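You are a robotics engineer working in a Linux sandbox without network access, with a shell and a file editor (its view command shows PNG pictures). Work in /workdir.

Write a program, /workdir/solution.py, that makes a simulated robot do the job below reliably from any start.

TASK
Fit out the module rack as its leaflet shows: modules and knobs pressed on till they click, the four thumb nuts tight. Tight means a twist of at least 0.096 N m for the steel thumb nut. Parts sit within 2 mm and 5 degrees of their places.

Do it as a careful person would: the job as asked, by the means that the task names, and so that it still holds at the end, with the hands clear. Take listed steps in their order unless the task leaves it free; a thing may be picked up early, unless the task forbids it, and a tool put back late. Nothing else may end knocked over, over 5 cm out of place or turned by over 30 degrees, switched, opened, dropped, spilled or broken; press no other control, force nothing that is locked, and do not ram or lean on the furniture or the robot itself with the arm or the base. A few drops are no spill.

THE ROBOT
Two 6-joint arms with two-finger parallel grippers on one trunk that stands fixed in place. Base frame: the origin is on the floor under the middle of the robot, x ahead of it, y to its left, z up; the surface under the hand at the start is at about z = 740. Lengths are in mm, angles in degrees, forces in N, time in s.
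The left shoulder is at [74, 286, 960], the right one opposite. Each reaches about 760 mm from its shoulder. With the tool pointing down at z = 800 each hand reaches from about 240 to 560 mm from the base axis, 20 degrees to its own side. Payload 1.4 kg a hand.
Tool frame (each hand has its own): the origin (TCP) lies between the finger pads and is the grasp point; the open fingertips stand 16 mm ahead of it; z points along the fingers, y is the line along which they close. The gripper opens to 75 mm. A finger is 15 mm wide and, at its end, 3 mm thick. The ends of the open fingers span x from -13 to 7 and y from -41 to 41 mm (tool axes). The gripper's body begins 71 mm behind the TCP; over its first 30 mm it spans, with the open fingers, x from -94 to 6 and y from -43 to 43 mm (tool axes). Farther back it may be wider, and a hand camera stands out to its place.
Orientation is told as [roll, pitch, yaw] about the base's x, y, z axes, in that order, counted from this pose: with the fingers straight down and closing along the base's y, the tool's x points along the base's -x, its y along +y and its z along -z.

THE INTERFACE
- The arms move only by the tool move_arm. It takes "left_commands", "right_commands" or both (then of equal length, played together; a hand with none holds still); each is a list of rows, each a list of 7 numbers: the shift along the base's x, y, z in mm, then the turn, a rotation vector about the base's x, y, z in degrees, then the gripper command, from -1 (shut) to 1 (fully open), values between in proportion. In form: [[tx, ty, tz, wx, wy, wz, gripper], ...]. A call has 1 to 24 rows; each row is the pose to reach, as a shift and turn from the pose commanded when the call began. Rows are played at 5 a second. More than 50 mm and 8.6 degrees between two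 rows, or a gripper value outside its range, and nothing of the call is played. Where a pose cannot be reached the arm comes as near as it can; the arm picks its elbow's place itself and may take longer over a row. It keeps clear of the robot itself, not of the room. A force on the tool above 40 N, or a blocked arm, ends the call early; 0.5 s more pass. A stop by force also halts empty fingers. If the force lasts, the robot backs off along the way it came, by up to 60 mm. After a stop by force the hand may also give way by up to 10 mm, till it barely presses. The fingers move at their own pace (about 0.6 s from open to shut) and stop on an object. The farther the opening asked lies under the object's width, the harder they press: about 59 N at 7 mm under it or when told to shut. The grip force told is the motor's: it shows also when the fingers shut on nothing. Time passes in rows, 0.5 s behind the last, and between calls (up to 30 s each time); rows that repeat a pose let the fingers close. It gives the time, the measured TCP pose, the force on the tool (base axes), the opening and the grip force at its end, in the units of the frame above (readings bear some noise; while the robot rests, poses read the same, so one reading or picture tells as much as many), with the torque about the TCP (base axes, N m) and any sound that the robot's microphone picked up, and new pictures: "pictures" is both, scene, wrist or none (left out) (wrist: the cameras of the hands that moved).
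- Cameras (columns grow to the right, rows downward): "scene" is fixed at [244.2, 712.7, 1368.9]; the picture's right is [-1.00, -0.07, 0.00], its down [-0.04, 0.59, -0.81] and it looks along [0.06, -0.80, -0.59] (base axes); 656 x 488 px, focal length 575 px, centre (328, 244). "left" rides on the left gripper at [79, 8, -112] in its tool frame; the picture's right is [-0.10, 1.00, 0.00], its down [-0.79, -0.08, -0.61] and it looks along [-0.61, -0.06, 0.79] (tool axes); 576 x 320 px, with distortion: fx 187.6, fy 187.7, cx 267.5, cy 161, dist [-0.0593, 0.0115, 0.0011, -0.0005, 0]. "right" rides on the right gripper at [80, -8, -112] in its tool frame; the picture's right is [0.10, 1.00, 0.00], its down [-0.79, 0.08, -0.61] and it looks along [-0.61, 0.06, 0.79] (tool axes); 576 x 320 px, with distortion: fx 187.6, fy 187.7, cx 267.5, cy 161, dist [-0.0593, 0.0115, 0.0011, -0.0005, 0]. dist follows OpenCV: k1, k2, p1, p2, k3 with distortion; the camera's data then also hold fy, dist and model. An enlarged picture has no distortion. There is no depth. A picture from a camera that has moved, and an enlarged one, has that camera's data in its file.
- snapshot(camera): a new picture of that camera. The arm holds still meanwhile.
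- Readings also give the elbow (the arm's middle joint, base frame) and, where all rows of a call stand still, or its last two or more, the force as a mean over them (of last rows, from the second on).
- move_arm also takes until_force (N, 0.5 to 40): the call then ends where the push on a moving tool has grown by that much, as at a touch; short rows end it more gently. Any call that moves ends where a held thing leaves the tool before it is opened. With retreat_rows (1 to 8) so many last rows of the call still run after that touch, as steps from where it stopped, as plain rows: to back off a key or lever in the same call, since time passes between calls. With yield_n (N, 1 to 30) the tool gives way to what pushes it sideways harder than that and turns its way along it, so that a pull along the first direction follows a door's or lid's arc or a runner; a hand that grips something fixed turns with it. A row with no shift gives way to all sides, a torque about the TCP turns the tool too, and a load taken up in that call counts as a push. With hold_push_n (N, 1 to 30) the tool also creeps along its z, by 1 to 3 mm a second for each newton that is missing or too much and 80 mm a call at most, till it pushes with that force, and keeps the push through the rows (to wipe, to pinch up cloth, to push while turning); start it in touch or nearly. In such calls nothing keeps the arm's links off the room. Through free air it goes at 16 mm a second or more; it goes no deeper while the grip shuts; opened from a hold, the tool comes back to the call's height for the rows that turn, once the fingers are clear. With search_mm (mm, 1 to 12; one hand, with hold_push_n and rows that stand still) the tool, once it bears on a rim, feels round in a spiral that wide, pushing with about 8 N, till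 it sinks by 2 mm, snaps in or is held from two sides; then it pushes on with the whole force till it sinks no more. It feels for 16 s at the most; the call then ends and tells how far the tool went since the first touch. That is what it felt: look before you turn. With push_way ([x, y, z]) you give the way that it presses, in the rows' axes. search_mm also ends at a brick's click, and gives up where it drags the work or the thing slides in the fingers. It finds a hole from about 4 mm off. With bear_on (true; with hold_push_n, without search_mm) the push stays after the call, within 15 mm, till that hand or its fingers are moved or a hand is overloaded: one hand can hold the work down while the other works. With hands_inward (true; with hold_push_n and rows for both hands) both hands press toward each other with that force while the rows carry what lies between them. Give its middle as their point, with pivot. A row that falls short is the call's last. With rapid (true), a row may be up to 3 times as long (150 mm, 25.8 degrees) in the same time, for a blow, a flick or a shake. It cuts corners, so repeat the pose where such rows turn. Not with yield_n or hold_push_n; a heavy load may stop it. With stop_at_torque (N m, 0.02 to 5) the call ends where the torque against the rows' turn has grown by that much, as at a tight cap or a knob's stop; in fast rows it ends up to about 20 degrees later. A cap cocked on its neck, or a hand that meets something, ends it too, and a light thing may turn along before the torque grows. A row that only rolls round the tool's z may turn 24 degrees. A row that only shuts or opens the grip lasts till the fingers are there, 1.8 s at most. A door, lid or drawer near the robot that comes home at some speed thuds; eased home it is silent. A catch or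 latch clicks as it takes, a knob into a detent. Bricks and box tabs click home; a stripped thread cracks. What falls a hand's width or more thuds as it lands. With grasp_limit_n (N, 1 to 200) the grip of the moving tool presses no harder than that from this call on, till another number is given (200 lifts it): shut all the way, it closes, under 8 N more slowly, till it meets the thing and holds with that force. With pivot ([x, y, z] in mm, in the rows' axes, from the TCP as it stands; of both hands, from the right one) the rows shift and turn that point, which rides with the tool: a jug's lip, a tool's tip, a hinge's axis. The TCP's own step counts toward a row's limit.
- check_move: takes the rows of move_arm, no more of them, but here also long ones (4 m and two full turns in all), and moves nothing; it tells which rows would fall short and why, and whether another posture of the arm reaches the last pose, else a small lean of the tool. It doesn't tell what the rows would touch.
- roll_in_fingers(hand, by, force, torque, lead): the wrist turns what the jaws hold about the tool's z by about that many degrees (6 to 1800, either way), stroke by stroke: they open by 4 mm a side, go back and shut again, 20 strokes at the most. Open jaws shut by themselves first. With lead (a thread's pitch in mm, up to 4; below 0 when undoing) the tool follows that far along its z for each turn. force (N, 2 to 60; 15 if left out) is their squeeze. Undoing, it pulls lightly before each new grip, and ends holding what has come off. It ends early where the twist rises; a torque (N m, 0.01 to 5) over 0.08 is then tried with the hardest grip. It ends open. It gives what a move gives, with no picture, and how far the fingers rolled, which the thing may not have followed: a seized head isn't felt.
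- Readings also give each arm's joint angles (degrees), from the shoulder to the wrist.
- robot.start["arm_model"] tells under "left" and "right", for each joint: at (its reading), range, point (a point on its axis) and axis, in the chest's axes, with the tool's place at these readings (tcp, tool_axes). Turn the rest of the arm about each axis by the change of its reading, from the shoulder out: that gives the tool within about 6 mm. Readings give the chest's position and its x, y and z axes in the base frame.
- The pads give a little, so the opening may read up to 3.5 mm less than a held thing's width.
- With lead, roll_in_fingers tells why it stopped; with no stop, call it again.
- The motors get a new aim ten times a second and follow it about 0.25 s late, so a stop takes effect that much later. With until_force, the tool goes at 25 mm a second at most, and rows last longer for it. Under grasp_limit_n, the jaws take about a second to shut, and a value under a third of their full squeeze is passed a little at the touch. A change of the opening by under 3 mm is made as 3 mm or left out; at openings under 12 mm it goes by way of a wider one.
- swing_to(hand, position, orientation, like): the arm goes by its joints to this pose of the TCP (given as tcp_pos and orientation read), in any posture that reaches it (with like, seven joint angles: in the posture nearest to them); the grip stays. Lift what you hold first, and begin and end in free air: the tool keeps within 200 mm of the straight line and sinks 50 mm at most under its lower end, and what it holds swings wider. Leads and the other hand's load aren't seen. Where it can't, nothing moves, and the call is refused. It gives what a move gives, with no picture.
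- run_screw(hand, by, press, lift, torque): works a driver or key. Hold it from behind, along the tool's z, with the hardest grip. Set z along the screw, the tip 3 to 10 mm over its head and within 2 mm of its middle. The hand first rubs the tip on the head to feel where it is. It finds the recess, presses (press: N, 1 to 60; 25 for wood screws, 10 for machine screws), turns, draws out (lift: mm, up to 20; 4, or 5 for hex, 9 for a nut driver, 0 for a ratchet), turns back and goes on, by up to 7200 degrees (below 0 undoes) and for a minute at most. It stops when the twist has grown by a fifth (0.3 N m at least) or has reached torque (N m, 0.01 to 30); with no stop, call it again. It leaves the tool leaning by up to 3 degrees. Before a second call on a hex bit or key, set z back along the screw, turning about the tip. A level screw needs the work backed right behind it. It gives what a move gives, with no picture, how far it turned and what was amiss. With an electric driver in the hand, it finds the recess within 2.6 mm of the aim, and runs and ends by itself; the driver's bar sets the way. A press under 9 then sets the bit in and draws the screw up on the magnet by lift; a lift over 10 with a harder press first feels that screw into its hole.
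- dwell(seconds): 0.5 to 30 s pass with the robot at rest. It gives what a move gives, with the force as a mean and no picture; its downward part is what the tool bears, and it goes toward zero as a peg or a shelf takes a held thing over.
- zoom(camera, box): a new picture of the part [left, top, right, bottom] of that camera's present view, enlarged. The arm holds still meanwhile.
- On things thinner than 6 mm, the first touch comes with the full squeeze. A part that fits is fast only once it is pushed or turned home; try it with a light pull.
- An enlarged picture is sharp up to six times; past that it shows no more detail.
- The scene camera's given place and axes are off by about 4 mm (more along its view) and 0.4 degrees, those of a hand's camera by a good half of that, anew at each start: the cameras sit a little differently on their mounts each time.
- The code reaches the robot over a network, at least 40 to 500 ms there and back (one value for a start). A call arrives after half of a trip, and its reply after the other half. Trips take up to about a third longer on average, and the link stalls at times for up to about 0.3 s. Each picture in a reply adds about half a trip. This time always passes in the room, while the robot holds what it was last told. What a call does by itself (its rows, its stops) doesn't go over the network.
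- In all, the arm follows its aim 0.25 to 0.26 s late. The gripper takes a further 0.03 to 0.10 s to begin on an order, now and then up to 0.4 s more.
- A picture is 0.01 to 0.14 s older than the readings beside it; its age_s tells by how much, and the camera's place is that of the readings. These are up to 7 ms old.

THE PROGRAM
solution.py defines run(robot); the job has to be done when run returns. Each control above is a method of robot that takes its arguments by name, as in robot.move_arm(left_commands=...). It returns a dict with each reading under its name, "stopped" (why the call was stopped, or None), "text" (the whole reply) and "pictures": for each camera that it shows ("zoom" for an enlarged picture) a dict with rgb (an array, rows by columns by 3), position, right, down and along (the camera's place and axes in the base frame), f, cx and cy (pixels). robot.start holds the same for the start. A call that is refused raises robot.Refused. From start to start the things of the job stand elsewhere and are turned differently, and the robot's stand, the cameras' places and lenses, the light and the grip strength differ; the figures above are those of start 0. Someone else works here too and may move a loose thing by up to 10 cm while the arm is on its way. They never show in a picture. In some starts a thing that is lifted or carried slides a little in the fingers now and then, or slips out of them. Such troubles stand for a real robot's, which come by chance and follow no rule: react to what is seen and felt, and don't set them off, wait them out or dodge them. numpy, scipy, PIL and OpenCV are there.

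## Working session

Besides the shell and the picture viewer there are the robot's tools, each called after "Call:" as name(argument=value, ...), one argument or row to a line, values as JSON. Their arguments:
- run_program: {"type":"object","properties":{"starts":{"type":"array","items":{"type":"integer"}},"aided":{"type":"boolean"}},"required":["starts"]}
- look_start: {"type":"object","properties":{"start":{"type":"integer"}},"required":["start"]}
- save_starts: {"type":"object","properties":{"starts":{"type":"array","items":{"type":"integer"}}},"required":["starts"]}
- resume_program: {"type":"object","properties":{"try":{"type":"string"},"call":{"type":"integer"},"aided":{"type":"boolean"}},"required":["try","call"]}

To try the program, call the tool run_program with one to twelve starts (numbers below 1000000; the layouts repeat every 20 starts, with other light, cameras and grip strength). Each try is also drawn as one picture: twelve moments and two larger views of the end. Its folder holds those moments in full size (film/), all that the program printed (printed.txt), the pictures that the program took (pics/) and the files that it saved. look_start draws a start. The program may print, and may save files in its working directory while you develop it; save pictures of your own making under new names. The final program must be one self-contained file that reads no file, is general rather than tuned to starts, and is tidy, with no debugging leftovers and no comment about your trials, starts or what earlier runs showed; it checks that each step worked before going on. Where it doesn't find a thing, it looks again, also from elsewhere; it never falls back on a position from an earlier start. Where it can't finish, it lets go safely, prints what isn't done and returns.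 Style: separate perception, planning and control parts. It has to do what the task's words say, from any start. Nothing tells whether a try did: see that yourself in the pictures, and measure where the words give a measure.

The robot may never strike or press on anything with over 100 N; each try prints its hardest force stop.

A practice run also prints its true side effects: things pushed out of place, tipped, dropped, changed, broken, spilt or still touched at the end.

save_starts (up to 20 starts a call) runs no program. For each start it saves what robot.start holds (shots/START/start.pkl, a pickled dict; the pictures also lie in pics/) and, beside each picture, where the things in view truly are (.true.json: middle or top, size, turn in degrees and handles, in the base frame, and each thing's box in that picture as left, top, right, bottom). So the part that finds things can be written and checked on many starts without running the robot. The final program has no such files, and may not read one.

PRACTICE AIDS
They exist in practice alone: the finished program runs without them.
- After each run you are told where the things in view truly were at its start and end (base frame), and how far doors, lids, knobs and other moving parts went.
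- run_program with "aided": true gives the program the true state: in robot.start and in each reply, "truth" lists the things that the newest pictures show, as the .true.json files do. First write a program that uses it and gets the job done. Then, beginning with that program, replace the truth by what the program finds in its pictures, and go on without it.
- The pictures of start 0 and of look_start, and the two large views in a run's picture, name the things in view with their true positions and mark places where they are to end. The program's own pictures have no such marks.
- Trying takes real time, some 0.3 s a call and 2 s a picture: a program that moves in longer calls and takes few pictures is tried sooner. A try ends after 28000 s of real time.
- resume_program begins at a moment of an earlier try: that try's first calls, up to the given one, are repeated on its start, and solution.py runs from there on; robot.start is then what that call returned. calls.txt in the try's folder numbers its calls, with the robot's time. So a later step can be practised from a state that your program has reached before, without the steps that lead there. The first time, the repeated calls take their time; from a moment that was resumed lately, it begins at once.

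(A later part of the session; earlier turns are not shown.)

```bash
cd /workdir; wc src/*.py; cat src/p9_job.py
```

```text
   182    863   5993 src/p0_geom.py
   206   1464  11438 src/p1_shape.py
   215   1492  12119 src/p2_view.py
   297   1739  14772 src/p3_world.py
   313   2367  18617 src/p4_find.py
   200   1329  10925 src/p5_terrain.py
   405   3263  25380 src/p6_plan.py
   208   1112   9949 src/p7_arm.py
   317   1917  16903 src/p8_scout.py
   500   2392  22889 src/p9_job.py
  2843  17938 148985 total


# ======================================================================================================
# Control: handling the parts
# ======================================================================================================

def closeness(thing):
    """How many times a picture of a thing between the fingers is enlarged."""
    return 4 if thing.round else 2


def squared_up(thing, grasp):
    """The pose in the tool of a thing that the pads have just centred and squared up."""
    planned, now = grasp.held[:3, :3], thing.local[:3, :3]
    swing = rotvec(turn_onto(planned[:, 2], now[:, 2]) if thing.round else now @ planned.T)[1]
    return pose(carry(thing.local, grasp.centre) * [1, 0, 1], rot(swing * EY) @ planned) @ pose(-grasp.centre)


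class Handler:
    """Takes loose parts up and sets them down."""

    def __init__(self, world, scout):
        self.world, self.scout = world, scout
        self.grasp, self.origin = None, None        # how the last part was taken up, and from which pose

    def pick(self, thing, grasp):
        """Takes a part up in a pinch, which squares it up between the pads."""
        world, arm = self.world, self.reach_for(thing, grasp)
        self.close_on(arm, thing, grasp, 3.5)
        local = squared_up(thing, grasp)
        world.put(thing, local, spread((1.0, 0.4, 0.8), (0.7, 1.5, 0.7), local[:3, :3] @ grasp.centre), arm.hand)
        self.scout.look(arm, world.middle(thing), closeness(thing))
        arm.rise()
        self.check_hold(arm, thing)
        return arm

    def snatch(self, thing, grasp):
        """Brings a part to a free place in a grip that holds by friction alone."""
        arm = self.reach_for(thing, grasp)
        self.close_on(arm, thing, grasp, grasp.width / 2)
        self.world.loosen(thing, 1.5, 5)
        self.scout.track(arm, thing, self.world.middle(thing), closeness(thing))
        self.empty_hands()

    def reach_for(self, thing, grasp):
        """Brings the open fingers down round a part."""
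        world, scout = self.world, self.scout
        on_thing = inverse(world.pose(thing)) @ grasp.tool

        def tool(height=0.0):
            return raised(world.pose(thing) @ on_thing, height)

        thing.misses.append(grasp.tool)
        arm = scout.use(grasp.hand)
        arm.rise()
        arm.open_to(grasp.opening)
        arm.travel(arm.above(tool()))
        scout.confirm(arm, thing, 3 if thing.round else 2)
        arm.go(tool(HOVER))
        scout.confirm(arm, thing, closeness(thing))
        arm.settle(tool(HOVER), 2.0, 1)
        scout.album, aim = [], np.zeros(3)
        for rise in (HOVER, 10, 10, 10):
            arm.dip(shifted(tool(), aim), rise, 1.0)
            miss = (arm.pose - tool())[:3, 3]
            if miss[2] > 15:
                thing.sure = False
                raise Setback(f"something keeps the fingers from the {thing}")
            if np.linalg.norm(miss[:2]) < 2.8 and -3 < miss[2] < 1.8:
                break
            aim = np.clip(aim - 0.7 * miss, -3, 3)
        return arm

    def close_on(self, arm, thing, grasp, leeway):
        world = self.world
        self.grasp, self.origin = grasp, world.pose(thing)
        arm.work_fingers(0.0, 5)
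        if abs(arm.opening - grasp.width) > leeway:
            thing.sure = False
            arm.work_fingers(grasp.opening)
            raise Setback(f"the fingers did not close on the {thing} as planned")
        thing.misses, thing.fallen = thing.misses[:-1], False
        world.hand_over(thing, arm.hand)

    def check_hold(self, arm, thing, point=None, times=None):
        """Looks at a held thing, and at what lies round a point; it has to sit in the fingers much as planned."""
        if arm.opening < self.grasp.width / 2:
            raise Setback(f"the {thing} has slipped out")
        self.scout.track(arm, thing, self.world.middle(thing) if point is None else point, times or closeness(thing))
        planned, now = self.grasp.held, thing.local
        turn = angle_between(planned[:3, 2], now[:3, 2]) if thing.round else np.linalg.norm(twist_to(planned, now)[3:])
        if turn > 12 * DEG or np.linalg.norm(carry(now, self.grasp.centre) - carry(planned, self.grasp.centre)) > 10:
            raise Setback(f"the {thing} has shifted in the fingers")

    def set_down(self, arm, thing, target):
        world = self.world

        def tool(height=0.0):
            return shifted(target, height * EZ) @ inverse(thing.local)

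        arm.travel(arm.above(tool()))
        self.scout.track(arm, thing, (world.middle(thing) + target[:3, 3]) / 2, 2)
        arm.go(tool(16))
        self.scout.track(arm, thing, world.middle(thing), closeness(thing))
        for depth in (3.0, 6.0):
            arm.dip(tool(), 10, depth)
            if (arm.pose - tool())[2, 3] < 2.0:
                break
        arm.work_fingers(arm.opening + RELEASE[False])
        world.hand_over(thing, None)
        thing.sure, self.scout.refuted = False, []
        arm.rise()

    def empty_hands(self):
        """Takes the hands up, and sets down at a free place what they still hold."""
        world = self.world
        for hand, arm in self.scout.arms.items():
            thing = world.held(hand)
            arm.rise()
            if thing and arm.opening < self.grasp.width / 2:
                self.scout.note_fall(thing)
            elif thing:
                self.scout.track(arm, thing, world.middle(thing), closeness(thing))
                planner, grasp = Planner(world, thing, None, hand), self.grasp._replace(held=thing.local)
                move = planner.aside([grasp]) or planner.as_taken(grasp, self.origin[:3, :3])
                self.set_down(arm, thing, move.target if move else self.origin)


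class HoleOdds:
    """Where a hole may lie round the place at which it is seen, given the landings that missed it."""

    GRID = level_shifts(3.5, 0.35)[:, :2]
    CAPTURE, SCATTER = 0.7, 0.7

    def __init__(self):
        squares = (self.GRID ** 2).sum(1)
        self.odds = np.exp(-0.5 * squares / 0.7 ** 2) + 0.03 * np.exp(-0.5 * squares / 1.8 ** 2)

    def missed(self, landing):
        self.odds *= 1 - 0.7 * np.exp(-(np.linalg.norm(self.GRID - landing, axis=1) / self.CAPTURE) ** 4)

    def best_aim(self):
        squares = ((self.GRID[:, None] - self.GRID) ** 2).sum(2)
        return self.GRID[(np.exp(-0.5 * squares / self.SCATTER ** 2) @ self.odds).argmax()]


class Mounting:
    """Puts one held part on its seat. The arm is too coarse to hit it at once, so it taps till the part sinks in."""

    RISE, DEPTH, TAPS = 6.0, 7.0, 45

    def __init__(self, handler, arm, thing, seat, target):
        self.handler, self.world, self.arm, self.thing, self.seat = handler, handler.world, arm, thing, seat
        turn = self.world.pose(seat.base)[:3, :3].T @ target[:3, :3]
        self.local = seat.local @ pose(R=rots(2, np.arctan2(turn[1, 0], turn[0, 0]) * thing.round))

    def seated(self):
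        return self.world.pose(self.seat.base) @ self.local

    def tool(self, height, offset=(0.0, 0.0)):
        """The pose of the tool that holds the part so high over its seat, and so far beside it."""
        return shifted(self.seated(), (*offset, height)) @ inverse(self.thing.local)

    def gap(self):
        return (self.world.pose(self.thing) - self.seated())[:3, 3]

    def look(self, times=None):
        mouth = self.seated()[:3, 3] + self.seat.entry * EZ
        self.handler.check_hold(self.arm, self.thing, (mouth + self.world.middle(self.thing)) / 2, times)
        if self.seat.base.doubts > 1:
            raise Setback(f"the {self.seat.base} is not where it was last seen")

    def press(self, height, *forces):
        self.arm.press(self.tool(height), self.seated()[:3, 3] + height * EZ, *forces)

    def carry_out(self):
        """Leaves the part on its seat; tells whether it clicked home."""
        arm, thing, entry = self.arm, self.thing, self.seat.entry
        arm.travel(arm.above(self.tool(entry)))
        self.look(2)
        arm.go(self.tool(entry + 14))
        self.look()
        arm.go(self.tool(entry + self.RISE))
        self.look()
        arm.clicked()
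        self.tap_in()
        try:
            return thing.kind != "nut" and push_till_click(arm, self.tool(0.0), self.seated()[:3, 3], thing)
        finally:
            height = max(self.gap()[2], 0.0)
            self.world.put(thing, shifted(self.local, height * EZ), spread((0.3, 0.3, 1.5), 0.2), self.seat.base)
            arm.work_fingers(arm.opening + RELEASE[True])

    def find_level(self):
        """The height at which a round part stands on its shaft or stud, felt by setting it down beside the hole."""
        beside = 3.5 * unit(self.arm.pose[:2, 1])
        for offset in (beside, -beside, 1.5 * beside):
            self.arm.dip(self.tool(self.seat.entry, offset), self.RISE, self.DEPTH)
            if 1.8 < np.linalg.norm(self.gap()[:2]) < 7:
                break
        self.world.felt(self.thing, self.seat.base, self.gap()[2] - self.seat.entry + 0.3)
        return self.look_again(self.gap()[2])

    def look_again(self, level):
        """Lifts the part off a level for another look; returns that level as it is then reckoned."""
        self.arm.go(self.tool(level + self.RISE))
        before = self.gap()[2]
        self.look()
        change = self.gap()[2] - before
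        return level + change if abs(change) < 1.5 else level

    def tap_in(self):
        arm, thing = self.arm, self.thing
        levels = [self.find_level() if thing.round else self.seat.entry]
        hole, drift = HoleOdds(), np.zeros(2)
        for tap in range(1, self.TAPS + 1):
            aim, level = hole.best_aim(), np.median(levels[-3:])
            arm.dip(self.tool(level, aim - drift), self.RISE, self.DEPTH if thing.round else 18.0)
            landing, height = self.gap()[:2], self.gap()[2]
            if level - height > (1.5 if thing.round else 6.0) and self.goes_on(level):
                return
            hole.missed(landing)
            drift = np.clip(drift + max(1 / (tap + 1), 0.25) * (landing - aim), -4, 4)
            if not thing.round:
                self.look_again(level)
            elif height > level + 3 or tap % 14 == 0:
                self.look_again(max(height, level))
                levels = [self.find_level()]
            elif tap % 7 == 0:
                levels = [self.look_again(level)]
            elif height > level - 1.5:
                levels.append(height)
        raise Setback(f"the {thing} does not find its seat")

    def goes_on(self, level):
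        """Whether the part, having sunk a little, goes on down under a light push."""
        if self.thing.kind == "module":
            self.arm.go(self.tool(4.0), 6.0, free=False)
            self.press(4.0, 4.0)
            return self.gap()[2] < 7.5
        if self.thing.kind != "nut":
            self.press(level - self.seat.entry + 3.0, 3.0)
            return level - self.gap()[2] > 5.5
        if level - self.gap()[2] < 2.5:
            self.press(level - 3.5, 3.0)
        if level - self.gap()[2] < 2.5:
            return False
        self.start_thread()
        return level - self.gap()[2] > 2.7

    def start_thread(self):
        """Turns a nut that has sunk on its stud, pushing lightly, as far as the hand can."""
        arm, world = self.arm, self.world
        centre, start = pose(world.pose(self.thing)[:3, 3]), self.tool(self.gap()[2], self.gap()[:2])
        tools = centre @ poses_of(0.0, rots(2, -np.arange(6, 151, 6) * DEG)) @ inverse(centre) @ start
        costs = crowded(effort(world, arm.hand, tools, 20), world, terrain_of(world), arm.hand, tools, STROKE_OPENING)
        count = np.argmin(np.append(np.isfinite(costs), False))
        arm.follow([arm.joints_at(shifted(T, -5 * EZ)) for T in tools[:count]], free=False)
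        arm.press(arm.pose, centre[:3, 3], 1.0)


def push_till_click(arm, tool, point, thing):
    """Presses at a point of a part ever harder, taking the load off each time; tells whether it clicked."""
    with contextlib.suppress(Setback):          # an arm that stops has given all it can, and takes the load off itself
        for force in (14, 20, 26, 31) if thing.round else (21, 26, 31):
            arm.press(tool, point, force, 0.0)
            if arm.clicked():
                return True
    return arm.clicked()


class Finisher:
    """Checks the parts that sit on their seats, and pushes home those that have not clicked."""

    def __init__(self, world, scout):
        self.world, self.scout = world, scout

    def height(self, arm, thing, seat, times):
        """How high a part is seen to sit over its seat."""
        world = self.world
        world.loosen(thing, (0, 0, 0.6), 0)
        if self.scout.look(arm, world.middle(thing), times)[1].get(thing, 1.0) < POOR_MATCH:
            thing.doubts += 1
        return thing.local[2, 3] - seat.local[2, 3]

    def inspect(self, arm, thing, seat, clicked):
        """Takes the hand off a part that it has pressed on, and sees whether that is home."""
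        arm.go(shifted(arm.pose, 24 * EZ), 7.0)
        self.world.loosen(self.world.rack, (0.5, 0.5, 0), (0, 0, 0.2))
        height = self.height(arm, thing, seat, closeness(thing))
        thing.fitted = clicked and not thing.doubts
        if thing.doubts and not clicked:
            self.world.forget(thing)
        return height

    def push(self, thing, seat):
        """Pushes a part home with the shut fingertips."""
        world = self.world
        top = np.array([0.0 if thing.round else HANDLE_X, 0.0, thing.shape.high[2]])
        plan = plan_push(world, thing, carry(world.pose(thing), top))
        if plan is None:
            raise Setback(f"no finger gets at the {thing}")
        arm, on_thing = self.scout.use(plan[0]), inverse(world.pose(thing)) @ plan[1]
        arm.rise()
        arm.open_to(0.0)
        arm.travel(arm.above(plan[1]))
        self.height(arm, thing, seat, 2)
        arm.settle(shifted(world.pose(thing) @ on_thing, 10 * EZ), 1.5, 3)
        arm.dip(world.pose(thing) @ on_thing, 8, 4)
        clicked = push_till_click(arm, arm.pose, carry(arm.pose, FINGERTIP_Z * EZ), thing)
        arm.open_to(LOOKING_WIDTH)
        if self.inspect(arm, thing, seat, clicked) < 1.0 and thing.found:
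            thing.fitted = True


class Tightening:
    """Turns a nut that sits on its stud, stroke by stroke, till it is tight."""

    GRIP = 30.0             # N, while the nut runs freely
    TWIST = 0.18            # N m, at which the last stroke ends

    def __init__(self, finisher, nut, seat):
        self.finisher, self.world, self.nut, self.seat = finisher, finisher.world, nut, seat
        plan = plan_strokes(self.world, nut, seat)
        if plan is None:
            raise Setback("no hand can turn the thumb nut")
        self.arm, self.on_seat = finisher.scout.use(plan[0]), inverse(self.world.pose(seat.base) @ seat.local) @ plan[1]

    def tools(self, lift=0.0):
        """The tool poses of a stroke round the nut at its present height."""
        return pose(self.world.pose(self.nut)[:3, 3] + lift * EZ, self.world.pose(self.seat.base)[:3, :3]) @ self.on_seat

    def approach(self):
        arm = self.arm
        arm.rise()
        arm.open_to(STROKE_OPENING)
        arm.travel(arm.above(self.tools()[0]))
        arm.go(self.tools(20)[0])
        self.finisher.height(arm, self.nut, self.seat, 4)
        arm.settle(self.tools(20)[0], 2.0, 1)
        arm.go(self.tools()[0], 5.0)

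    def height(self):
        """Brings the open fingers round the nut, and sees how far it still has to go."""
        self.arm.settle(self.tools()[0], 3.0, 2)
        height = self.finisher.height(self.arm, self.nut, self.seat, 5)
        if self.nut.doubts > 3:
            self.world.forget(self.nut)
            raise Setback("the thumb nut is not on its stud")
        return height

    def turn(self, push, rows, **options):
        """Shuts the fingers and turns through one stroke, in so many rows for each of its steps."""
        arm = self.arm
        aside = pose((np.clip((inverse(self.tools()[0]) @ arm.pose)[0, 3], -3, 3), 0, 0))
        path = [arm.joints_at(T @ aside) for T in self.tools(-push)]
        arm.open_to(0.0)
        arm.follow([q for a, b in zip(path, path[1:]) for q in np.linspace(a, b, rows + 1)[1:]], 5, False, **options)

    def turn_back(self):
        self.arm.open_to(STROKE_OPENING)
        self.arm.follow([self.arm.joints_at(T) for T in self.tools()[::-1]], 3, grasp_limit_n=Arm.FULL_GRIP, rapid=True)

    def run_down(self):
        """Turns the nut in quick strokes till it has come down on its panel, or sinks no more."""
        heights, window = [self.height()], 1 + 42 // (len(self.on_seat) - 1)
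        while heights[-1] > 0.3 and (len(heights) <= window or heights[-1 - window] - heights[-1] > 0.5):
            self.turn(5.0 * (heights[-1] > 4), 1, grasp_limit_n=self.GRIP, rapid=True)
            self.turn_back()
            heights.append(self.height())

    def pull_tight(self):
        """Makes a slow stroke with the hardest grip; tells whether the full twist stopped it at once."""
        arm, start = self.arm, self.arm.pose
        try:
            self.turn(0.0, 3, grasp_limit_n=Arm.FULL_GRIP, stop_at_torque=self.TWIST)
        except Setback:
            tight = "torque" in str(arm.reply["stopped"]) and abs(twist_to(start, arm.pose)[5]) < 30 * DEG
            arm.work_fingers(STROKE_OPENING)
            self.approach()
            return tight
        self.turn_back()
        return False

    def carry_out(self):
        """The nut counts as tight once it has withstood the full twist twice on end, down on its panel."""
        self.approach()
        self.run_down()
        withstood = 0
        for _ in range(7):
            withstood = withstood + 1 if self.pull_tight() else 0
            height = self.height()
            if withstood == 2:
                self.nut.fitted = height < 1.2
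                return


# ======================================================================================================
# The job
# ======================================================================================================

# The leaflet's steps; each names the parts that it puts on, by kind and by the colour of their module.
STEPS = [[("module", "red"), ("module", "blue")], [("module", "yellow"), ("module", "green")],
         *([(kind, colour) for colour in COLOURS] for kind in ("nut", "large", "small"))]


class Job:
    ROUNDS, TRIES = 2, 12

    def __init__(self, robot):
        start = robot.start
        self.world = World({hand: inverse(tool_reading(start, hand)) @ camera_pose(start["pictures"][hand]) for hand in HANDS})
        self.scout = Scout(self.world, {hand: Arm(robot, self.world, hand) for hand in HANDS})
        self.handler, self.finisher = Handler(self.world, self.scout), Finisher(self.world, self.scout)
        self.scene, self.done = start["pictures"]["scene"], set()

    def carry_out(self):
        self.scout.prepare(self.scene)
        self.scout.take_stock()
        for step in STEPS:
            for _, item in itertools.product(range(self.ROUNDS), step):
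                if item not in self.done and self.fit(*item):
                    self.done.add(item)
            if not self.done.issuperset(step):
                return

    def candidates(self, kind, colour):
        world = self.world
        if kind != "nut":
            return [thing for thing in world.parts if (thing.kind, thing.colour) == (kind, colour)]
        return [nut for nut in world.nuts if nut.parent is not world.rack or abs(nut.local[1, 3] - SLOT_Y[colour]) < 10]

    def fit(self, kind, colour):
        """Works on one part till it is home; tells whether that succeeded."""
        for _ in range(self.TRIES):
            try:
                self.handler.empty_hands()
                if self.world.rack.doubts > 1:
                    self.scout.regain_bearings()
                thing = self.scout.locate(self.candidates(kind, colour))
                self.advance(thing, seat_of(self.world, thing, colour))
                if thing.fitted:
                    return True
            except Setback as setback:
                print(f"Setback: {setback}.")
        return False

    def advance(self, thing, seat):
        """Makes the next move with a part."""
        world, handler, finisher = self.world, self.handler, self.finisher
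        if thing.parent is seat.base:
            return Tightening(finisher, thing, seat).carry_out() if thing.kind == "nut" else finisher.push(thing, seat)
        move = Planner(world, thing, seat, self.scout.hand).next_move()
        if move is None:
            return self.make_room(thing, seat)
        snatch = plan_snatch(world, thing, move.grasp.cost)
        if snatch:
            handler.snatch(thing, snatch)
        elif move.final:
            arm = handler.pick(thing, move.grasp)
            clicked = Mounting(handler, arm, thing, seat, move.target).carry_out()
            finisher.inspect(arm, thing, seat, clicked)
        else:
            handler.set_down(handler.pick(thing, move.grasp), thing, move.target)

    def make_room(self, thing, seat):
        """For a part that no hand can pinch: moves a neighbour out of its way, or else snatches the part away."""
        world, scout, handler, place = self.world, self.scout, self.handler, self.world.middle(thing)
        neighbour = plan_clearing(world, thing, seat, scout.hand)
        if neighbour:
            keep_clear = Shape().cylinder(0, 0, 110, (0, 40), "any").done(30), pose((*place[:2], TABLE_Z))
            move = Planner(world, scout.locate([neighbour]), None, scout.hand, keep_clear=[keep_clear]).aside()
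            if move:
                return handler.set_down(handler.pick(neighbour, move.grasp), neighbour, move.target)
        snatch = plan_snatch(world, thing) if thing.found else None
        if snatch is None:
            scout.refuted.append(place)
            world.forget(thing)
            raise Setback(f"no hand can bring the {thing} to its place")
        handler.snatch(thing, snatch)

    def leave(self):
        """Lets go of everything, takes the hands away and tells what is not done."""
        for action in (self.handler.empty_hands, *(arm.park for arm in self.scout.arms.values())):
            try:
                action()
            except Setback as setback:
                print(f"Setback: {setback}.")
        missing = [f"{kind} ({colour})" for step in STEPS for kind, colour in step if (kind, colour) not in self.done]
        print(f"Not done: {', '.join(missing)}." if missing else "The rack is fitted out.")


def run(robot):
    job = Job(robot)
    try:
        job.carry_out()
    except Setback as setback:
        print(f"Setback: {setback}.")
    finally:
        job.leave()
```

```bash
cd /workdir; cat src/p7_arm.py src/p8_scout.py
```

```text
# ======================================================================================================
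# Control: arms and cameras
# ======================================================================================================

class Setback(Exception):
    """A step did not work out; it may be tried anew."""


def tool_reading(reply, hand):
    turn = Rotation.from_euler("xyz", reply[f"{hand}_orientation"], degrees=True).as_matrix()
    return pose(reply[f"{hand}_tcp_pos"], turn @ TOOL_DOWN)


class Arm:
    """Moves one hand to true poses, making up for the arm's errors and for the friction in its joints."""

    FRICTION = np.array([0.3, 0.7, 0.55, 0.45, 0.45, 0.4]) * DEG     # how far a joint trails its command
    STIFFNESS = np.array([80, 80, 80, 10, 10, 10]) * 1e3             # N mm for each radian that it is held back
    WIDEST, FULL_GRIP = 75.0, 200.0

    def __init__(self, robot, world, hand):
        self.robot, self.world, self.hand, self.errors = robot, world, hand, world.errors[hand]
        self.white = None
        self.grip = 1.0
        self.sounds = []
        self.read(robot.start)
        self.aim = self.q.copy()            # the joint angles last commanded
        self.aim_known = True
        self.slack = np.zeros(6)            # the middle of the range of commands over which each joint sticks

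    @property
    def q(self):
        return self.world.joints[self.hand]

    @property
    def pose(self):
        return self.world.pose(self.hand)

    def call(self, name, **arguments):
        try:
            return getattr(self.robot, name)(**arguments)
        except self.robot.Refused as refusal:
            raise Setback(f"{name} was refused: {refusal}") from refusal

    def read(self, reply):
        self.reply, self.opening = reply, reply[f"{self.hand}_opening"]
        self.sounds.append(str(reply.get("heard") or ""))
        self.note(tool_reading(reply, self.hand))

    def note(self, reading):
        q = joints_for(self.hand, reading)
        if np.isnan(q).any():
            told = np.array(self.reply[f"{self.hand}_joint angles"]) - [0, 0, 0, 90, 0, 90, 0]
            q = told[[0, 1, 3, 4, 5, 6]] * [-SIDE[self.hand], 1, 1, 1, SIDE[self.hand], -SIDE[self.hand]] * DEG
        self.world.arm_moved(self.hand, q)

    def clicked(self):
        """Whether something has clicked home since this was last asked."""
        sounds, self.sounds = " ".join(self.sounds), []
        return "snap" in sounds or "click" in sounds

    def send(self, aims, **options):
        """Plays joint commands as rows."""
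        pace = 3.0 if options.get("rapid") else 1.35
        aims = [q for a, b in zip([self.aim, *aims], aims) for q in joint_steps(self.hand, [a, b], pace) or [b]]
        for first in range(0, len(aims), 24):
            origin, batch = forward(self.hand, self.aim), aims[first:first + 24]
            twists = [twist_to(origin, forward(self.hand, q)) for q in batch]
            rows = [[float(v) for v in (*twist[:3], *twist[3:] / DEG, self.grip)] for twist in twists]
            self.read(self.call("move_arm", **{f"{self.hand}_commands": rows}, **options))
            trouble = self.reply["stopped"] or next((self.reply[key] for key in self.reply if "reach" in key), None)
            if trouble:
                self.aim, self.aim_known = self.q + self.slack, False
                raise Setback(f"the {self.hand} arm stopped: {trouble}")
            self.aim = batch[-1]

    def regain_aim(self):
        """After a stop the commanded pose is unknown; a swing to where the hand is makes it known again."""
        q = np.clip(self.q, JOINT_LOW, JOINT_HIGH)
        T = forward(self.hand, q)
        turn = Rotation.from_matrix(T[:3, :3] @ TOOL_DOWN.T).as_euler("xyz", degrees=True)
        with contextlib.suppress(Setback):
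            self.read(self.call("swing_to", hand=self.hand, position=T[:3, 3].tolist(), orientation=turn.tolist(),
                                like=self.reply[f"{self.hand}_joint angles"]))
            self.aim, self.aim_known, self.slack = q, True, np.zeros(6)

    def leads(self, path):
        """The commands that make the joints follow a path of readings in spite of their friction."""
        lead, aims = np.clip(self.aim - self.q - self.slack, -self.FRICTION, self.FRICTION), []
        for before, q in zip([self.q, *path], path):
            lead = np.clip(lead + 4 * (q - before), -self.FRICTION, self.FRICTION)
            aims.append(q + self.slack + lead)
        return aims

    def follow(self, path, wait=0, free=True, **options):
        """Goes along a path of readings, after some rows of rest.

        In free air it then waits for the arm to stop swaying, and learns how the joints trail.
        """
        if len(path) == 0:
            return
        before, aims = self.q, self.leads(path)
        self.send([self.aim] * wait + aims + aims[-1:] * (4 if free else 1), **options)
        if free:
            moved = (np.abs(self.q - before) > 0.08 * DEG) & (np.abs(aims[-1] - path[-1] - self.slack) > 0.99 * self.FRICTION)
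            slack, trail = self.slack + 0.5 * moved * (path[-1] - self.q), self.aim - self.q
            self.slack = np.clip(np.clip(slack, trail - 1.4 * self.FRICTION, trail + 1.4 * self.FRICTION), -4 * DEG, 4 * DEG)

    def joints_at(self, T):
        q = self.errors.joints(T, self.world.sense[self.hand])
        if joint_room(q) < -2 * DEG:
            raise Setback(f"the {self.hand} arm does not reach that pose")
        return q

    def line(self, start, T, pace):
        """Readings along the straight line between two true poses, pace mm a row."""
        twist = twist_to(start, T)
        count = int(np.ceil(max(np.linalg.norm(twist[:3]) / pace, np.linalg.norm(twist[3:]) / (3 * DEG), 1)))
        return [self.joints_at(nudged(start, twist * k / count)) for k in range(1, count + 1)]

    def go(self, T, pace=10.0, free=True):
        self.follow(self.line(self.pose, T, pace), free=free)

    def settle(self, T, within, tries):
        """Goes to a pose again as long as it is missed by more than so many mm."""
        for _ in range(tries):
            if np.linalg.norm((self.pose - T)[:3, 3]) > within:
                self.go(T)

    def dip(self, T, rise, depth):
        """Lifts the hand to rise above a pose and lets it down gently, at most to depth below it."""
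        top = raised(T, rise)
        up = self.line(self.pose, top, 8.0)
        self.follow(up + up[-1:] + self.line(top, shifted(T, -depth * EZ), 3.5), free=False)

    def press(self, T, point, *forces):
        """Pushes down at a point with about so many N in turn, while something keeps the tool near a pose."""
        q = self.joints_at(T)
        reach = lever(point - T[:3, 3]) @ jacobian(self.hand, q)
        give = reach[2] * (1 / self.STIFFNESS + self.errors.values[ArmErrors.FLEX] / 1000)
        goals = [q + self.slack - force * give for force in forces]
        self.send([aim for a, b in zip([self.aim, *goals], goals) for aim in (*np.linspace(a, b, 4)[1:], b, b)])

    def points(self):
        """Points on the hand and on what it holds."""
        held, width = self.world.held(self.hand), max(self.opening, (self.grip + 1) / 2 * self.WIDEST)
        return np.vstack([hand_points(self.world.mount(self.hand), width), *([carry(held.local, held.shape.skin)] if held else [])])

    def above(self, T):
        """The pose over another from which the hand can travel, or the highest that it reaches."""
        lift = terrain_of(self.world).lift_needed(T[None], self.points())[0]
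        for height in np.linspace(max(lift, 0), 0, 12):
            if joint_room(self.errors.joints(raised(T, height))) > 0:
                break
        return raised(T, height)

    def rise(self):
        top = self.above(self.pose)
        if top[2, 3] > self.pose[2, 3] + 8:
            start = raised(self.pose, min(20, top[2, 3] - self.pose[2, 3]))
            self.follow(self.line(self.pose, start, 7.0) + self.line(start, top, 20.0))
        if not self.aim_known:
            self.regain_aim()

    def travel(self, T):
        """Goes to a true pose over everything in the way."""
        self.travel_by_joints(self.joints_at(T))

    def travel_by_joints(self, goal):
        self.rise()
        self.follow(plan_way(self.errors, terrain_of(self.world), self.q, goal, self.points()))

    def park(self):
        goal = PARKED * [SIDE[self.hand], 1, 1, 1, 1, 1]
        if np.abs(goal - self.q).max() > 5 * DEG:
            self.travel_by_joints(goal)

    def open_to(self, width):
        """Sets the opening that the fingers take from the next row on."""
        self.grip = float(np.clip(2 * width / self.WIDEST - 1, -1, 1))

    def work_fingers(self, width, rows=4):
        self.open_to(width)
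        self.send([self.aim] * rows, grasp_limit_n=self.FULL_GRIP)

    def snapshot(self):
        data = self.call("snapshot", camera=self.hand)["pictures"][self.hand]
        if self.white is None:
            self.white = white_of(data["rgb"])
        return self.take_in(data)

    def zoom(self, towards, times):
        """An enlarged picture round a direction, given as tangents of angles from the camera's axis."""
        lens = self.robot.start["pictures"][self.hand]
        size = np.array(lens["rgb"].shape[1::-1])
        half = size / (2 * times)
        middle = np.clip([lens["cx"], lens["cy"]] + lens["f"] * towards * (1 - 0.05 * min(towards @ towards, 2)),
                         half, size - half)
        box = [int(v) for v in (*middle - half, *middle + half)]
        return self.take_in(self.call("zoom", camera=self.hand, box=box)["pictures"]["zoom"])

    def take_in(self, data):
        self.note(camera_pose(data) @ inverse(self.world.mounts[self.hand]))
        picture = Picture(data, self.white)
        picture.T, picture.hand = self.world.camera(self.hand), (hand_shape(self.opening), self.pose)
        return picture


# ======================================================================================================
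# Control: looking for things
# ======================================================================================================

class Scout:
    """Leads the hands' cameras to where they find the things, and keeps the estimates fresh."""

    OVERLOOKS = [(370, 90, -15, 12), (400, 170, -40, 15), (330, 20, -35, 18), (420, 120, 15, 15)]     # x, y, yaw, tilt
    HINT, LIKELY, CERTAIN = 0.27, 0.42, 0.55        # shares of a thing's edges that have to be found

    def __init__(self, world, arms):
        self.world, self.arms, self.hand = world, arms, HANDS[0]
        self.album = []                 # survey pictures, taken since anything was last moved
        self.refuted = []               # places that looked like a part from afar, but not from close by

    def use(self, hand):
        """Clears the bench of the other arm."""
        for other, arm in self.arms.items():
            if other != hand:
                arm.park()
        self.hand = hand
        return self.arms[hand]

    def observe(self, arm, picture):
        scores = self.world.observe(picture, arm.hand, arm.opening)
        for thing in scores:
            score = max(score for part, score in scores.items() if part is thing or (part.parent is thing and part.fitted))
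            if picture.f > 1.2 * np.linalg.norm(self.world.middle(thing) - picture.eye):
                thing.doubts = thing.doubts + 1 if score < 0.7 * POOR_MATCH else 0
        return scores

    def look(self, arm, point, times):
        """Takes in an enlarged picture round a point; returns it, and how well the things in it matched."""
        local = carry(inverse(self.world.camera(arm.hand)), point)
        picture = arm.zoom(local[:2] / local[2], times)
        return picture, self.observe(arm, picture)

    def viewpoints(self, hand, centre, low, high, count=2500):
        terrain = terrain_of(self.world)
        return Viewpoints(self.world, terrain, hand, centre + low, centre + high + (terrain.unknown_base - BOARD_Z) * EZ, count)

    def best_viewpoint(self, centre, low, high, rate):
        """Of the poses with a camera in a box, the one that is rated best: its hand and pose."""
        options = [(0.0, None, None)]
        for hand in HANDS:
            views = self.viewpoints(hand, centre, low, high)
            if len(views.poses):
                rating = rate(views) * views.nearness * (1.0 if hand == self.hand else 0.65)
                options.append((rating.max(), hand, views.poses[rating.argmax()]))
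        return max(options, key=lambda option: option[0])[1:]

    def go_to_look(self, hand, T):
        arm = self.use(hand)
        arm.rise()
        arm.open_to(LOOKING_WIDTH)
        arm.travel(T)
        return arm

    # ---- Tying the arms to the room

    def prepare(self, scene):
        world, fits = self.world, []
        for picture in self.overviews(scene):
            fits += filter(None, [find_rack(world, picture)])
            if fits and fits[-1].score > self.CERTAIN:
                break
        fit = max(fits, key=lambda fit: fit.score, default=None)
        if fit is None or fit.score < self.LIKELY:
            raise Setback("the rack is not to be seen")
        world.site = pose((*fit.T[:2, 3], BOARD_Z), rots(2, np.arctan2(fit.T[1, 0], fit.T[0, 0])))
        world.put(world.rack, world.site, spread((40, 40, 0.1), (0.05, 0.05, 8)))
        for hand in HANDS:
            self.calibrate(hand, 4)
            world.site = world.pose(world.rack)
        world.anchor(world.board)

    def overviews(self, scene):
        """Pictures in which to look for the rack: that of the fixed camera first, then wide ones from the hands."""
        picture = Picture(scene, white_of(scene["rgb"]))
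        picture.hand = STAND, np.eye(4)
        yield picture
        for hand, (x, y, yaw, tilt) in itertools.product(HANDS, self.OVERLOOKS):
            side = SIDE[hand]
            yield self.go_to_look(hand, pose((x, y * side, 1010), tool_axes(yaw * side * DEG, tilt * DEG))).snapshot()

    def calibrate(self, hand, count):
        """Looks at the rack from so many postures, which ties this arm's readings to the room."""
        sighted = 0
        for _ in range(count + 5):
            sighted += self.sight_rack(self.go_to_look(hand, self.telling_view(hand)))
            if sighted == count:
                return
        raise Setback(f"the {hand} hand does not see the rack")

    def telling_view(self, hand):
        """Of some poses from which the whole rack is seen, the one in which the arm's errors are least known."""
        world, rack = self.world, self.world.pose(self.world.rack)
        views = self.viewpoints(hand, rack[:3, 3], [-280, -300, 230], [120, 300, 350], 4000)
        corners = carry(rack, [(x, y, STUD_TOP) for x in (-70, 70) for y in (-98, 98)])
        usable = np.argsort(-np.minimum(views.worth(corners, WIDE_WINDOW).min(1), 0.25), kind="stable")[:25]
        rates = np.zeros((len(usable), 6, len(world.P)))
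        for rate, q, T in zip(rates, views.joints[usable], views.poses[usable]):
            rate[:, world.arm_slot[hand]] = lever(rack[:3, 3] - T[:3, 3]) @ world.errors[hand].rate(q, 0.0)
        rates = (rates - world.rate(world.rack)) * np.repeat([1, 150], 3)[:, None]
        return views.poses[usable[((rates @ world.P) * rates).sum((1, 2)).argmax()]]

    def sight_rack(self, arm):
        """Finds the rack afresh in a wide picture; tells whether it was there."""
        world, wide = self.world, arm.snapshot()
        for near in (world.pose(world.rack), None):
            fit = find_rack(world, wide, near)
            if fit and fit.score > self.CERTAIN:
                break
        else:
            return False
        if np.linalg.norm((fit.T - world.pose(world.rack))[:2, 3]) > 90:
            world.loosen(world.rack, (150, 150, 0), (0, 0, 15))
        world.seen_at(arm.hand, world.rack, inverse(wide.T) @ fit.T, 4 * fit.covariance + spread(1, 0.3))
        self.observe(arm, wide)
        if not world.board.found:
            guess = world.pose(world.rack) @ pose((-60, 0, 0))
            level = best_guesses(world.board.shape, [guess], world.solids(), [wide], 40, 1)[0]
            world.put(world.board, level, spread((5, 5, 0.1), (0.05, 0.05, 1)))
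        self.look(arm, world.middle(world.rack), 2)
        return True

    def regain_bearings(self):
        """Allows for a rack that has moved and for arms that are not where they are thought to be."""
        self.world.loosen(self.world.rack, (30, 30, 0), (0, 0, 8))
        for hand in HANDS:
            self.world.doubt_arm(hand)
            self.calibrate(hand, 3)

    # ---- Searching

    def take_stock(self):
        """Finds all the parts, so that no hand runs into one; what is not plain from afar is looked at closely."""
        parts = self.world.parts
        for views in ((8, 12), (0, 4), (0, 3)):
            self.search(parts, len(parts), views)
            for thing in parts:
                if thing.found and not thing.sure and thing.score < (0.8 if thing.kind == "nut" else 0.65):
                    self.examine(thing)

    def search(self, wanted, count, views):
        """Surveys the bench, least seen places first, till so many of the wanted things are found."""
        world, unread, tried = self.world, list(self.album), []
        for taken in itertools.count():
            for picture in self.album[-1:]:
                self.spot_modules(picture)
            done = taken == views[1]
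            while unread and (done or all(module.found for module in world.modules.values())):
                self.spot_small_parts(unread.pop(), tried)
            if done or (taken >= views[0] and sum(thing.plain for thing in wanted) >= count):
                return
            picture = self.survey([thing for thing in wanted if not thing.plain])
            self.album.append(picture)
            unread.append(picture)

    def survey(self, missing):
        """Takes the picture that best shows the places where the missing things may still be."""
        world, terrain = self.world, terrain_of(self.world)
        x, y = (np.arange(low + 12, high - 5, 20) for low, high in SEARCH_AREA.T)
        places = carry(world.site, [(a, b, 0) for a in x for b in y])
        places[:, 2] = world.floor(places) + 8
        places = places[terrain.at(places) < places[:, 2] + 12]
        odds = np.ones(len(places))
        for thing in missing:
            if thing.last_place is not None:
                odds += 30 * np.exp(-(np.linalg.norm((places - thing.last_place)[:, :2], axis=1) / 110) ** 4)
        for picture in self.album:
            odds *= 1 - 0.97 * np.minimum(1.3 * terrain.shown(picture, places), 1)
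        hand, T = self.best_viewpoint(world.site[:3, 3], [-280, -380, 190], [160, 380, 330],
                                      lambda views: views.worth(places, SURVEY_WINDOW) @ odds)
        if hand is None:
            raise Setback("no hand gets to a place from which to search")
        arm = self.go_to_look(hand, T)
        picture = arm.zoom(SURVEY_WINDOW.mean(0), 2)
        self.observe(arm, picture)
        return picture

    def spot_modules(self, picture):
        """A patch of a module's colour that does not show enough of it gets a look of its own."""
        world = self.world
        for module in world.modules.values():
            place = None if module.found else module_spot(world, picture, module.colour)
            if place is None or self.is_refuted(place, 20) or self.accept(Verdict(world, [module], place, [picture], 35), self.LIKELY):
                continue
            closer = self.view_of(place, 70, 2, [])
            again = module_spot(world, closer, module.colour) if closer else None
            if again is None or not self.accept(Verdict(world, [module], again, [closer], 40, []), self.LIKELY):
                self.refuted.append(place)

    def spot_small_parts(self, picture, tried):
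        world = self.world
        for _, place, colours in sorted(small_spots(world, picture), key=lambda spot: -spot[0] - 5 * bool(spot[2]))[:14]:
            things = [knob for knob in world.knobs if knob.colour in colours]
            things = things or [min(world.nuts, key=lambda nut: nut.score + nut.sure)]
            things = [thing for thing in things if not thing.sure]
            if things and not self.is_refuted(place, 10) and sum(np.linalg.norm(place - spot) < 9 for spot in tried) < 3:
                tried.append(place)
                verdict = Verdict(world, things, place, self.album, 8)
                if verdict.score and verdict.merit > verdict.thing.score:
                    self.accept(verdict, self.HINT if colours else self.LIKELY)

    def is_refuted(self, place, within):
        return any(np.linalg.norm((place - spot)[:2]) < within for spot in self.refuted)

    def accept(self, verdict, least):
        """Takes a thing to lie as the verdict says, if it matches well enough and nothing else lies there."""
        world = self.world
        if verdict.score <= least:
            return False
        thing, middle = verdict.thing, carry(verdict.fit.T, verdict.thing.shape.middle)
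        rivals = [other for other in world.parts
                  if other.loose and other is not thing and np.linalg.norm(world.middle(other) - middle) < 12]
        if any(other.sure or other.score > verdict.merit - 0.05 for other in rivals):
            return False
        for other in rivals:
            world.forget(other)
        world.put(thing, verdict.fit.T, verdict.fit.covariance + spread((1.2, 1.2, 0), (0, 0, 0.5)))
        thing.score = verdict.merit
        return True

    def view_of(self, place, radius, times, earlier):
        """A close picture of a place, from another side than the earlier ones; None if no camera gets there."""
        def rate(views):
            rays = unit(views.eyes - place)
            rating = views.worth(place + level_shifts(radius, radius), CLOSE_WINDOW).mean(1) ** 2
            rating *= 1 - 0.9 * np.maximum(rays[:, 2] - 0.7, 0)
            for picture in earlier:
                rating *= np.minimum(np.linalg.norm(rays - unit(picture.eye - place), axis=1), 1.0)
            return rating / np.linalg.norm(views.eyes - place, axis=1)

        hand, T = self.best_viewpoint(place, [-230, -230, 150], [200, 230, 270], rate)
        return self.look(self.go_to_look(hand, T), place, times)[0] if hand else None

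    def examine(self, thing):
        """Looks closely at where a thing is thought to lie, from more sides till it is clear what lies there and how."""
        world, place, pictures = self.world, self.world.middle(thing), []
        rivals = [other for other in world.knobs if other.colour == thing.colour and not other.sure and thing.round]
        least_looks, hints = 1 + thing.plain, [world.pose(thing)]
        world.forget(thing)
        for count in range(1, 5):
            picture = self.view_of(place, 6, 4, pictures) if thing.round else self.view_of(place, 45, 2, pictures)
            if picture is None:
                break
            pictures.append(picture)
            verdict = Verdict(world, rivals or [thing], place, pictures, 12 if thing.round else 25, hints)
            clear = verdict.lead > (0.1, 0.07, 0.055, 0.03 * thing.round)[count - 1]
            if clear and self.accept(verdict, self.CERTAIN - (0.015 if thing.kind == "nut" else 0.04) * (count - 1)):
                verdict.thing.sure = True
                return
            if verdict.score < 0.15 + 0.07 * count and count >= least_looks:
                break
            hints += [verdict.fit.T] if verdict.score else []
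        self.refuted.append(place)
        self.album = [picture for picture in self.album if not picture.holds(picture.project(place)[0])]

    def locate(self, things):
        """One of these things, once it is known where and how it lies, and where the modules are."""
        world, modules = self.world, list(self.world.modules.values())
        for _ in range(6):
            for thing in world.parts:
                if thing.loose and thing.doubts > 1:
                    self.examine(thing)
            if not all(module.found for module in modules):
                self.search(modules, len(modules), (0, 6))
            if not any(thing.plain for thing in things):
                self.search(things, 1, (0, 3 if len(self.album) > 9 else 10))
            found = [thing for thing in things if thing.found]
            if not found:
                break
            thing = max(found, key=lambda thing: (not thing.loose, thing.sure, thing.plain, world.middle(thing)[1]))
            if thing.sure:
                return thing
            self.examine(thing)
        self.album, self.refuted = [], []
        raise Setback(f"the {things[0]} is not to be seen")

    # ---- Keeping track

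    def note_fall(self, thing):
        """A thing has slipped out; it has to be searched for, and a module may have knocked its neighbours."""
        world = self.world
        world.forget(thing)
        self.album, self.refuted, thing.fallen = [], [], True
        for other in world.parts if thing.kind == "module" else ():
            if other.loose and np.linalg.norm((world.middle(other) - thing.last_place)[:2]) < 200:
                world.loosen(other, (2, 2, 0), (0, 0, 2))
                other.sure, other.doubts = False, 0 if other.round else 2

    def confirm(self, arm, thing, times):
        """Refines the place of a loose thing from over it, and makes sure that it and the modules have not moved."""
        world = self.world
        world.loosen(thing, (0.7, 0.7, 0), (0, 0, 0.7))
        picture, scores = self.look(arm, world.middle(thing), times)
        if scores.get(thing, 1.0) < POOR_MATCH and not terrain_of(world, [thing]).hides(picture.eye[None], world.middle(thing))[0]:
            thing.sure = False
            raise Setback(f"the {thing} is not as it was last seen")
        if any(module.loose and module.doubts > 1 for module in world.modules.values()):
            raise Setback("a module is not where it was last seen")

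    def track(self, arm, thing, point, times):
        """Refines the pose of a held thing, which may have slid, and of what is to be seen round a point."""
        world = self.world
        world.loosen(thing, (0.1, 0.1, 0.7), 0.4)
        picture, scores = self.look(arm, point, times)
        if scores.get(thing, 0.0) < self.CERTAIN:
            fit = find_held(world, thing, picture)
            if fit and fit.score > max(scores.get(thing, 0.0) + 0.08, self.LIKELY):
                world.put(thing, inverse(arm.pose) @ fit.T, spread(0.3, 0.7), arm.hand)
                world.loosen(thing, (0.3, 0.3, 2), 1)
                scores = self.observe(arm, picture)
        return scores
```

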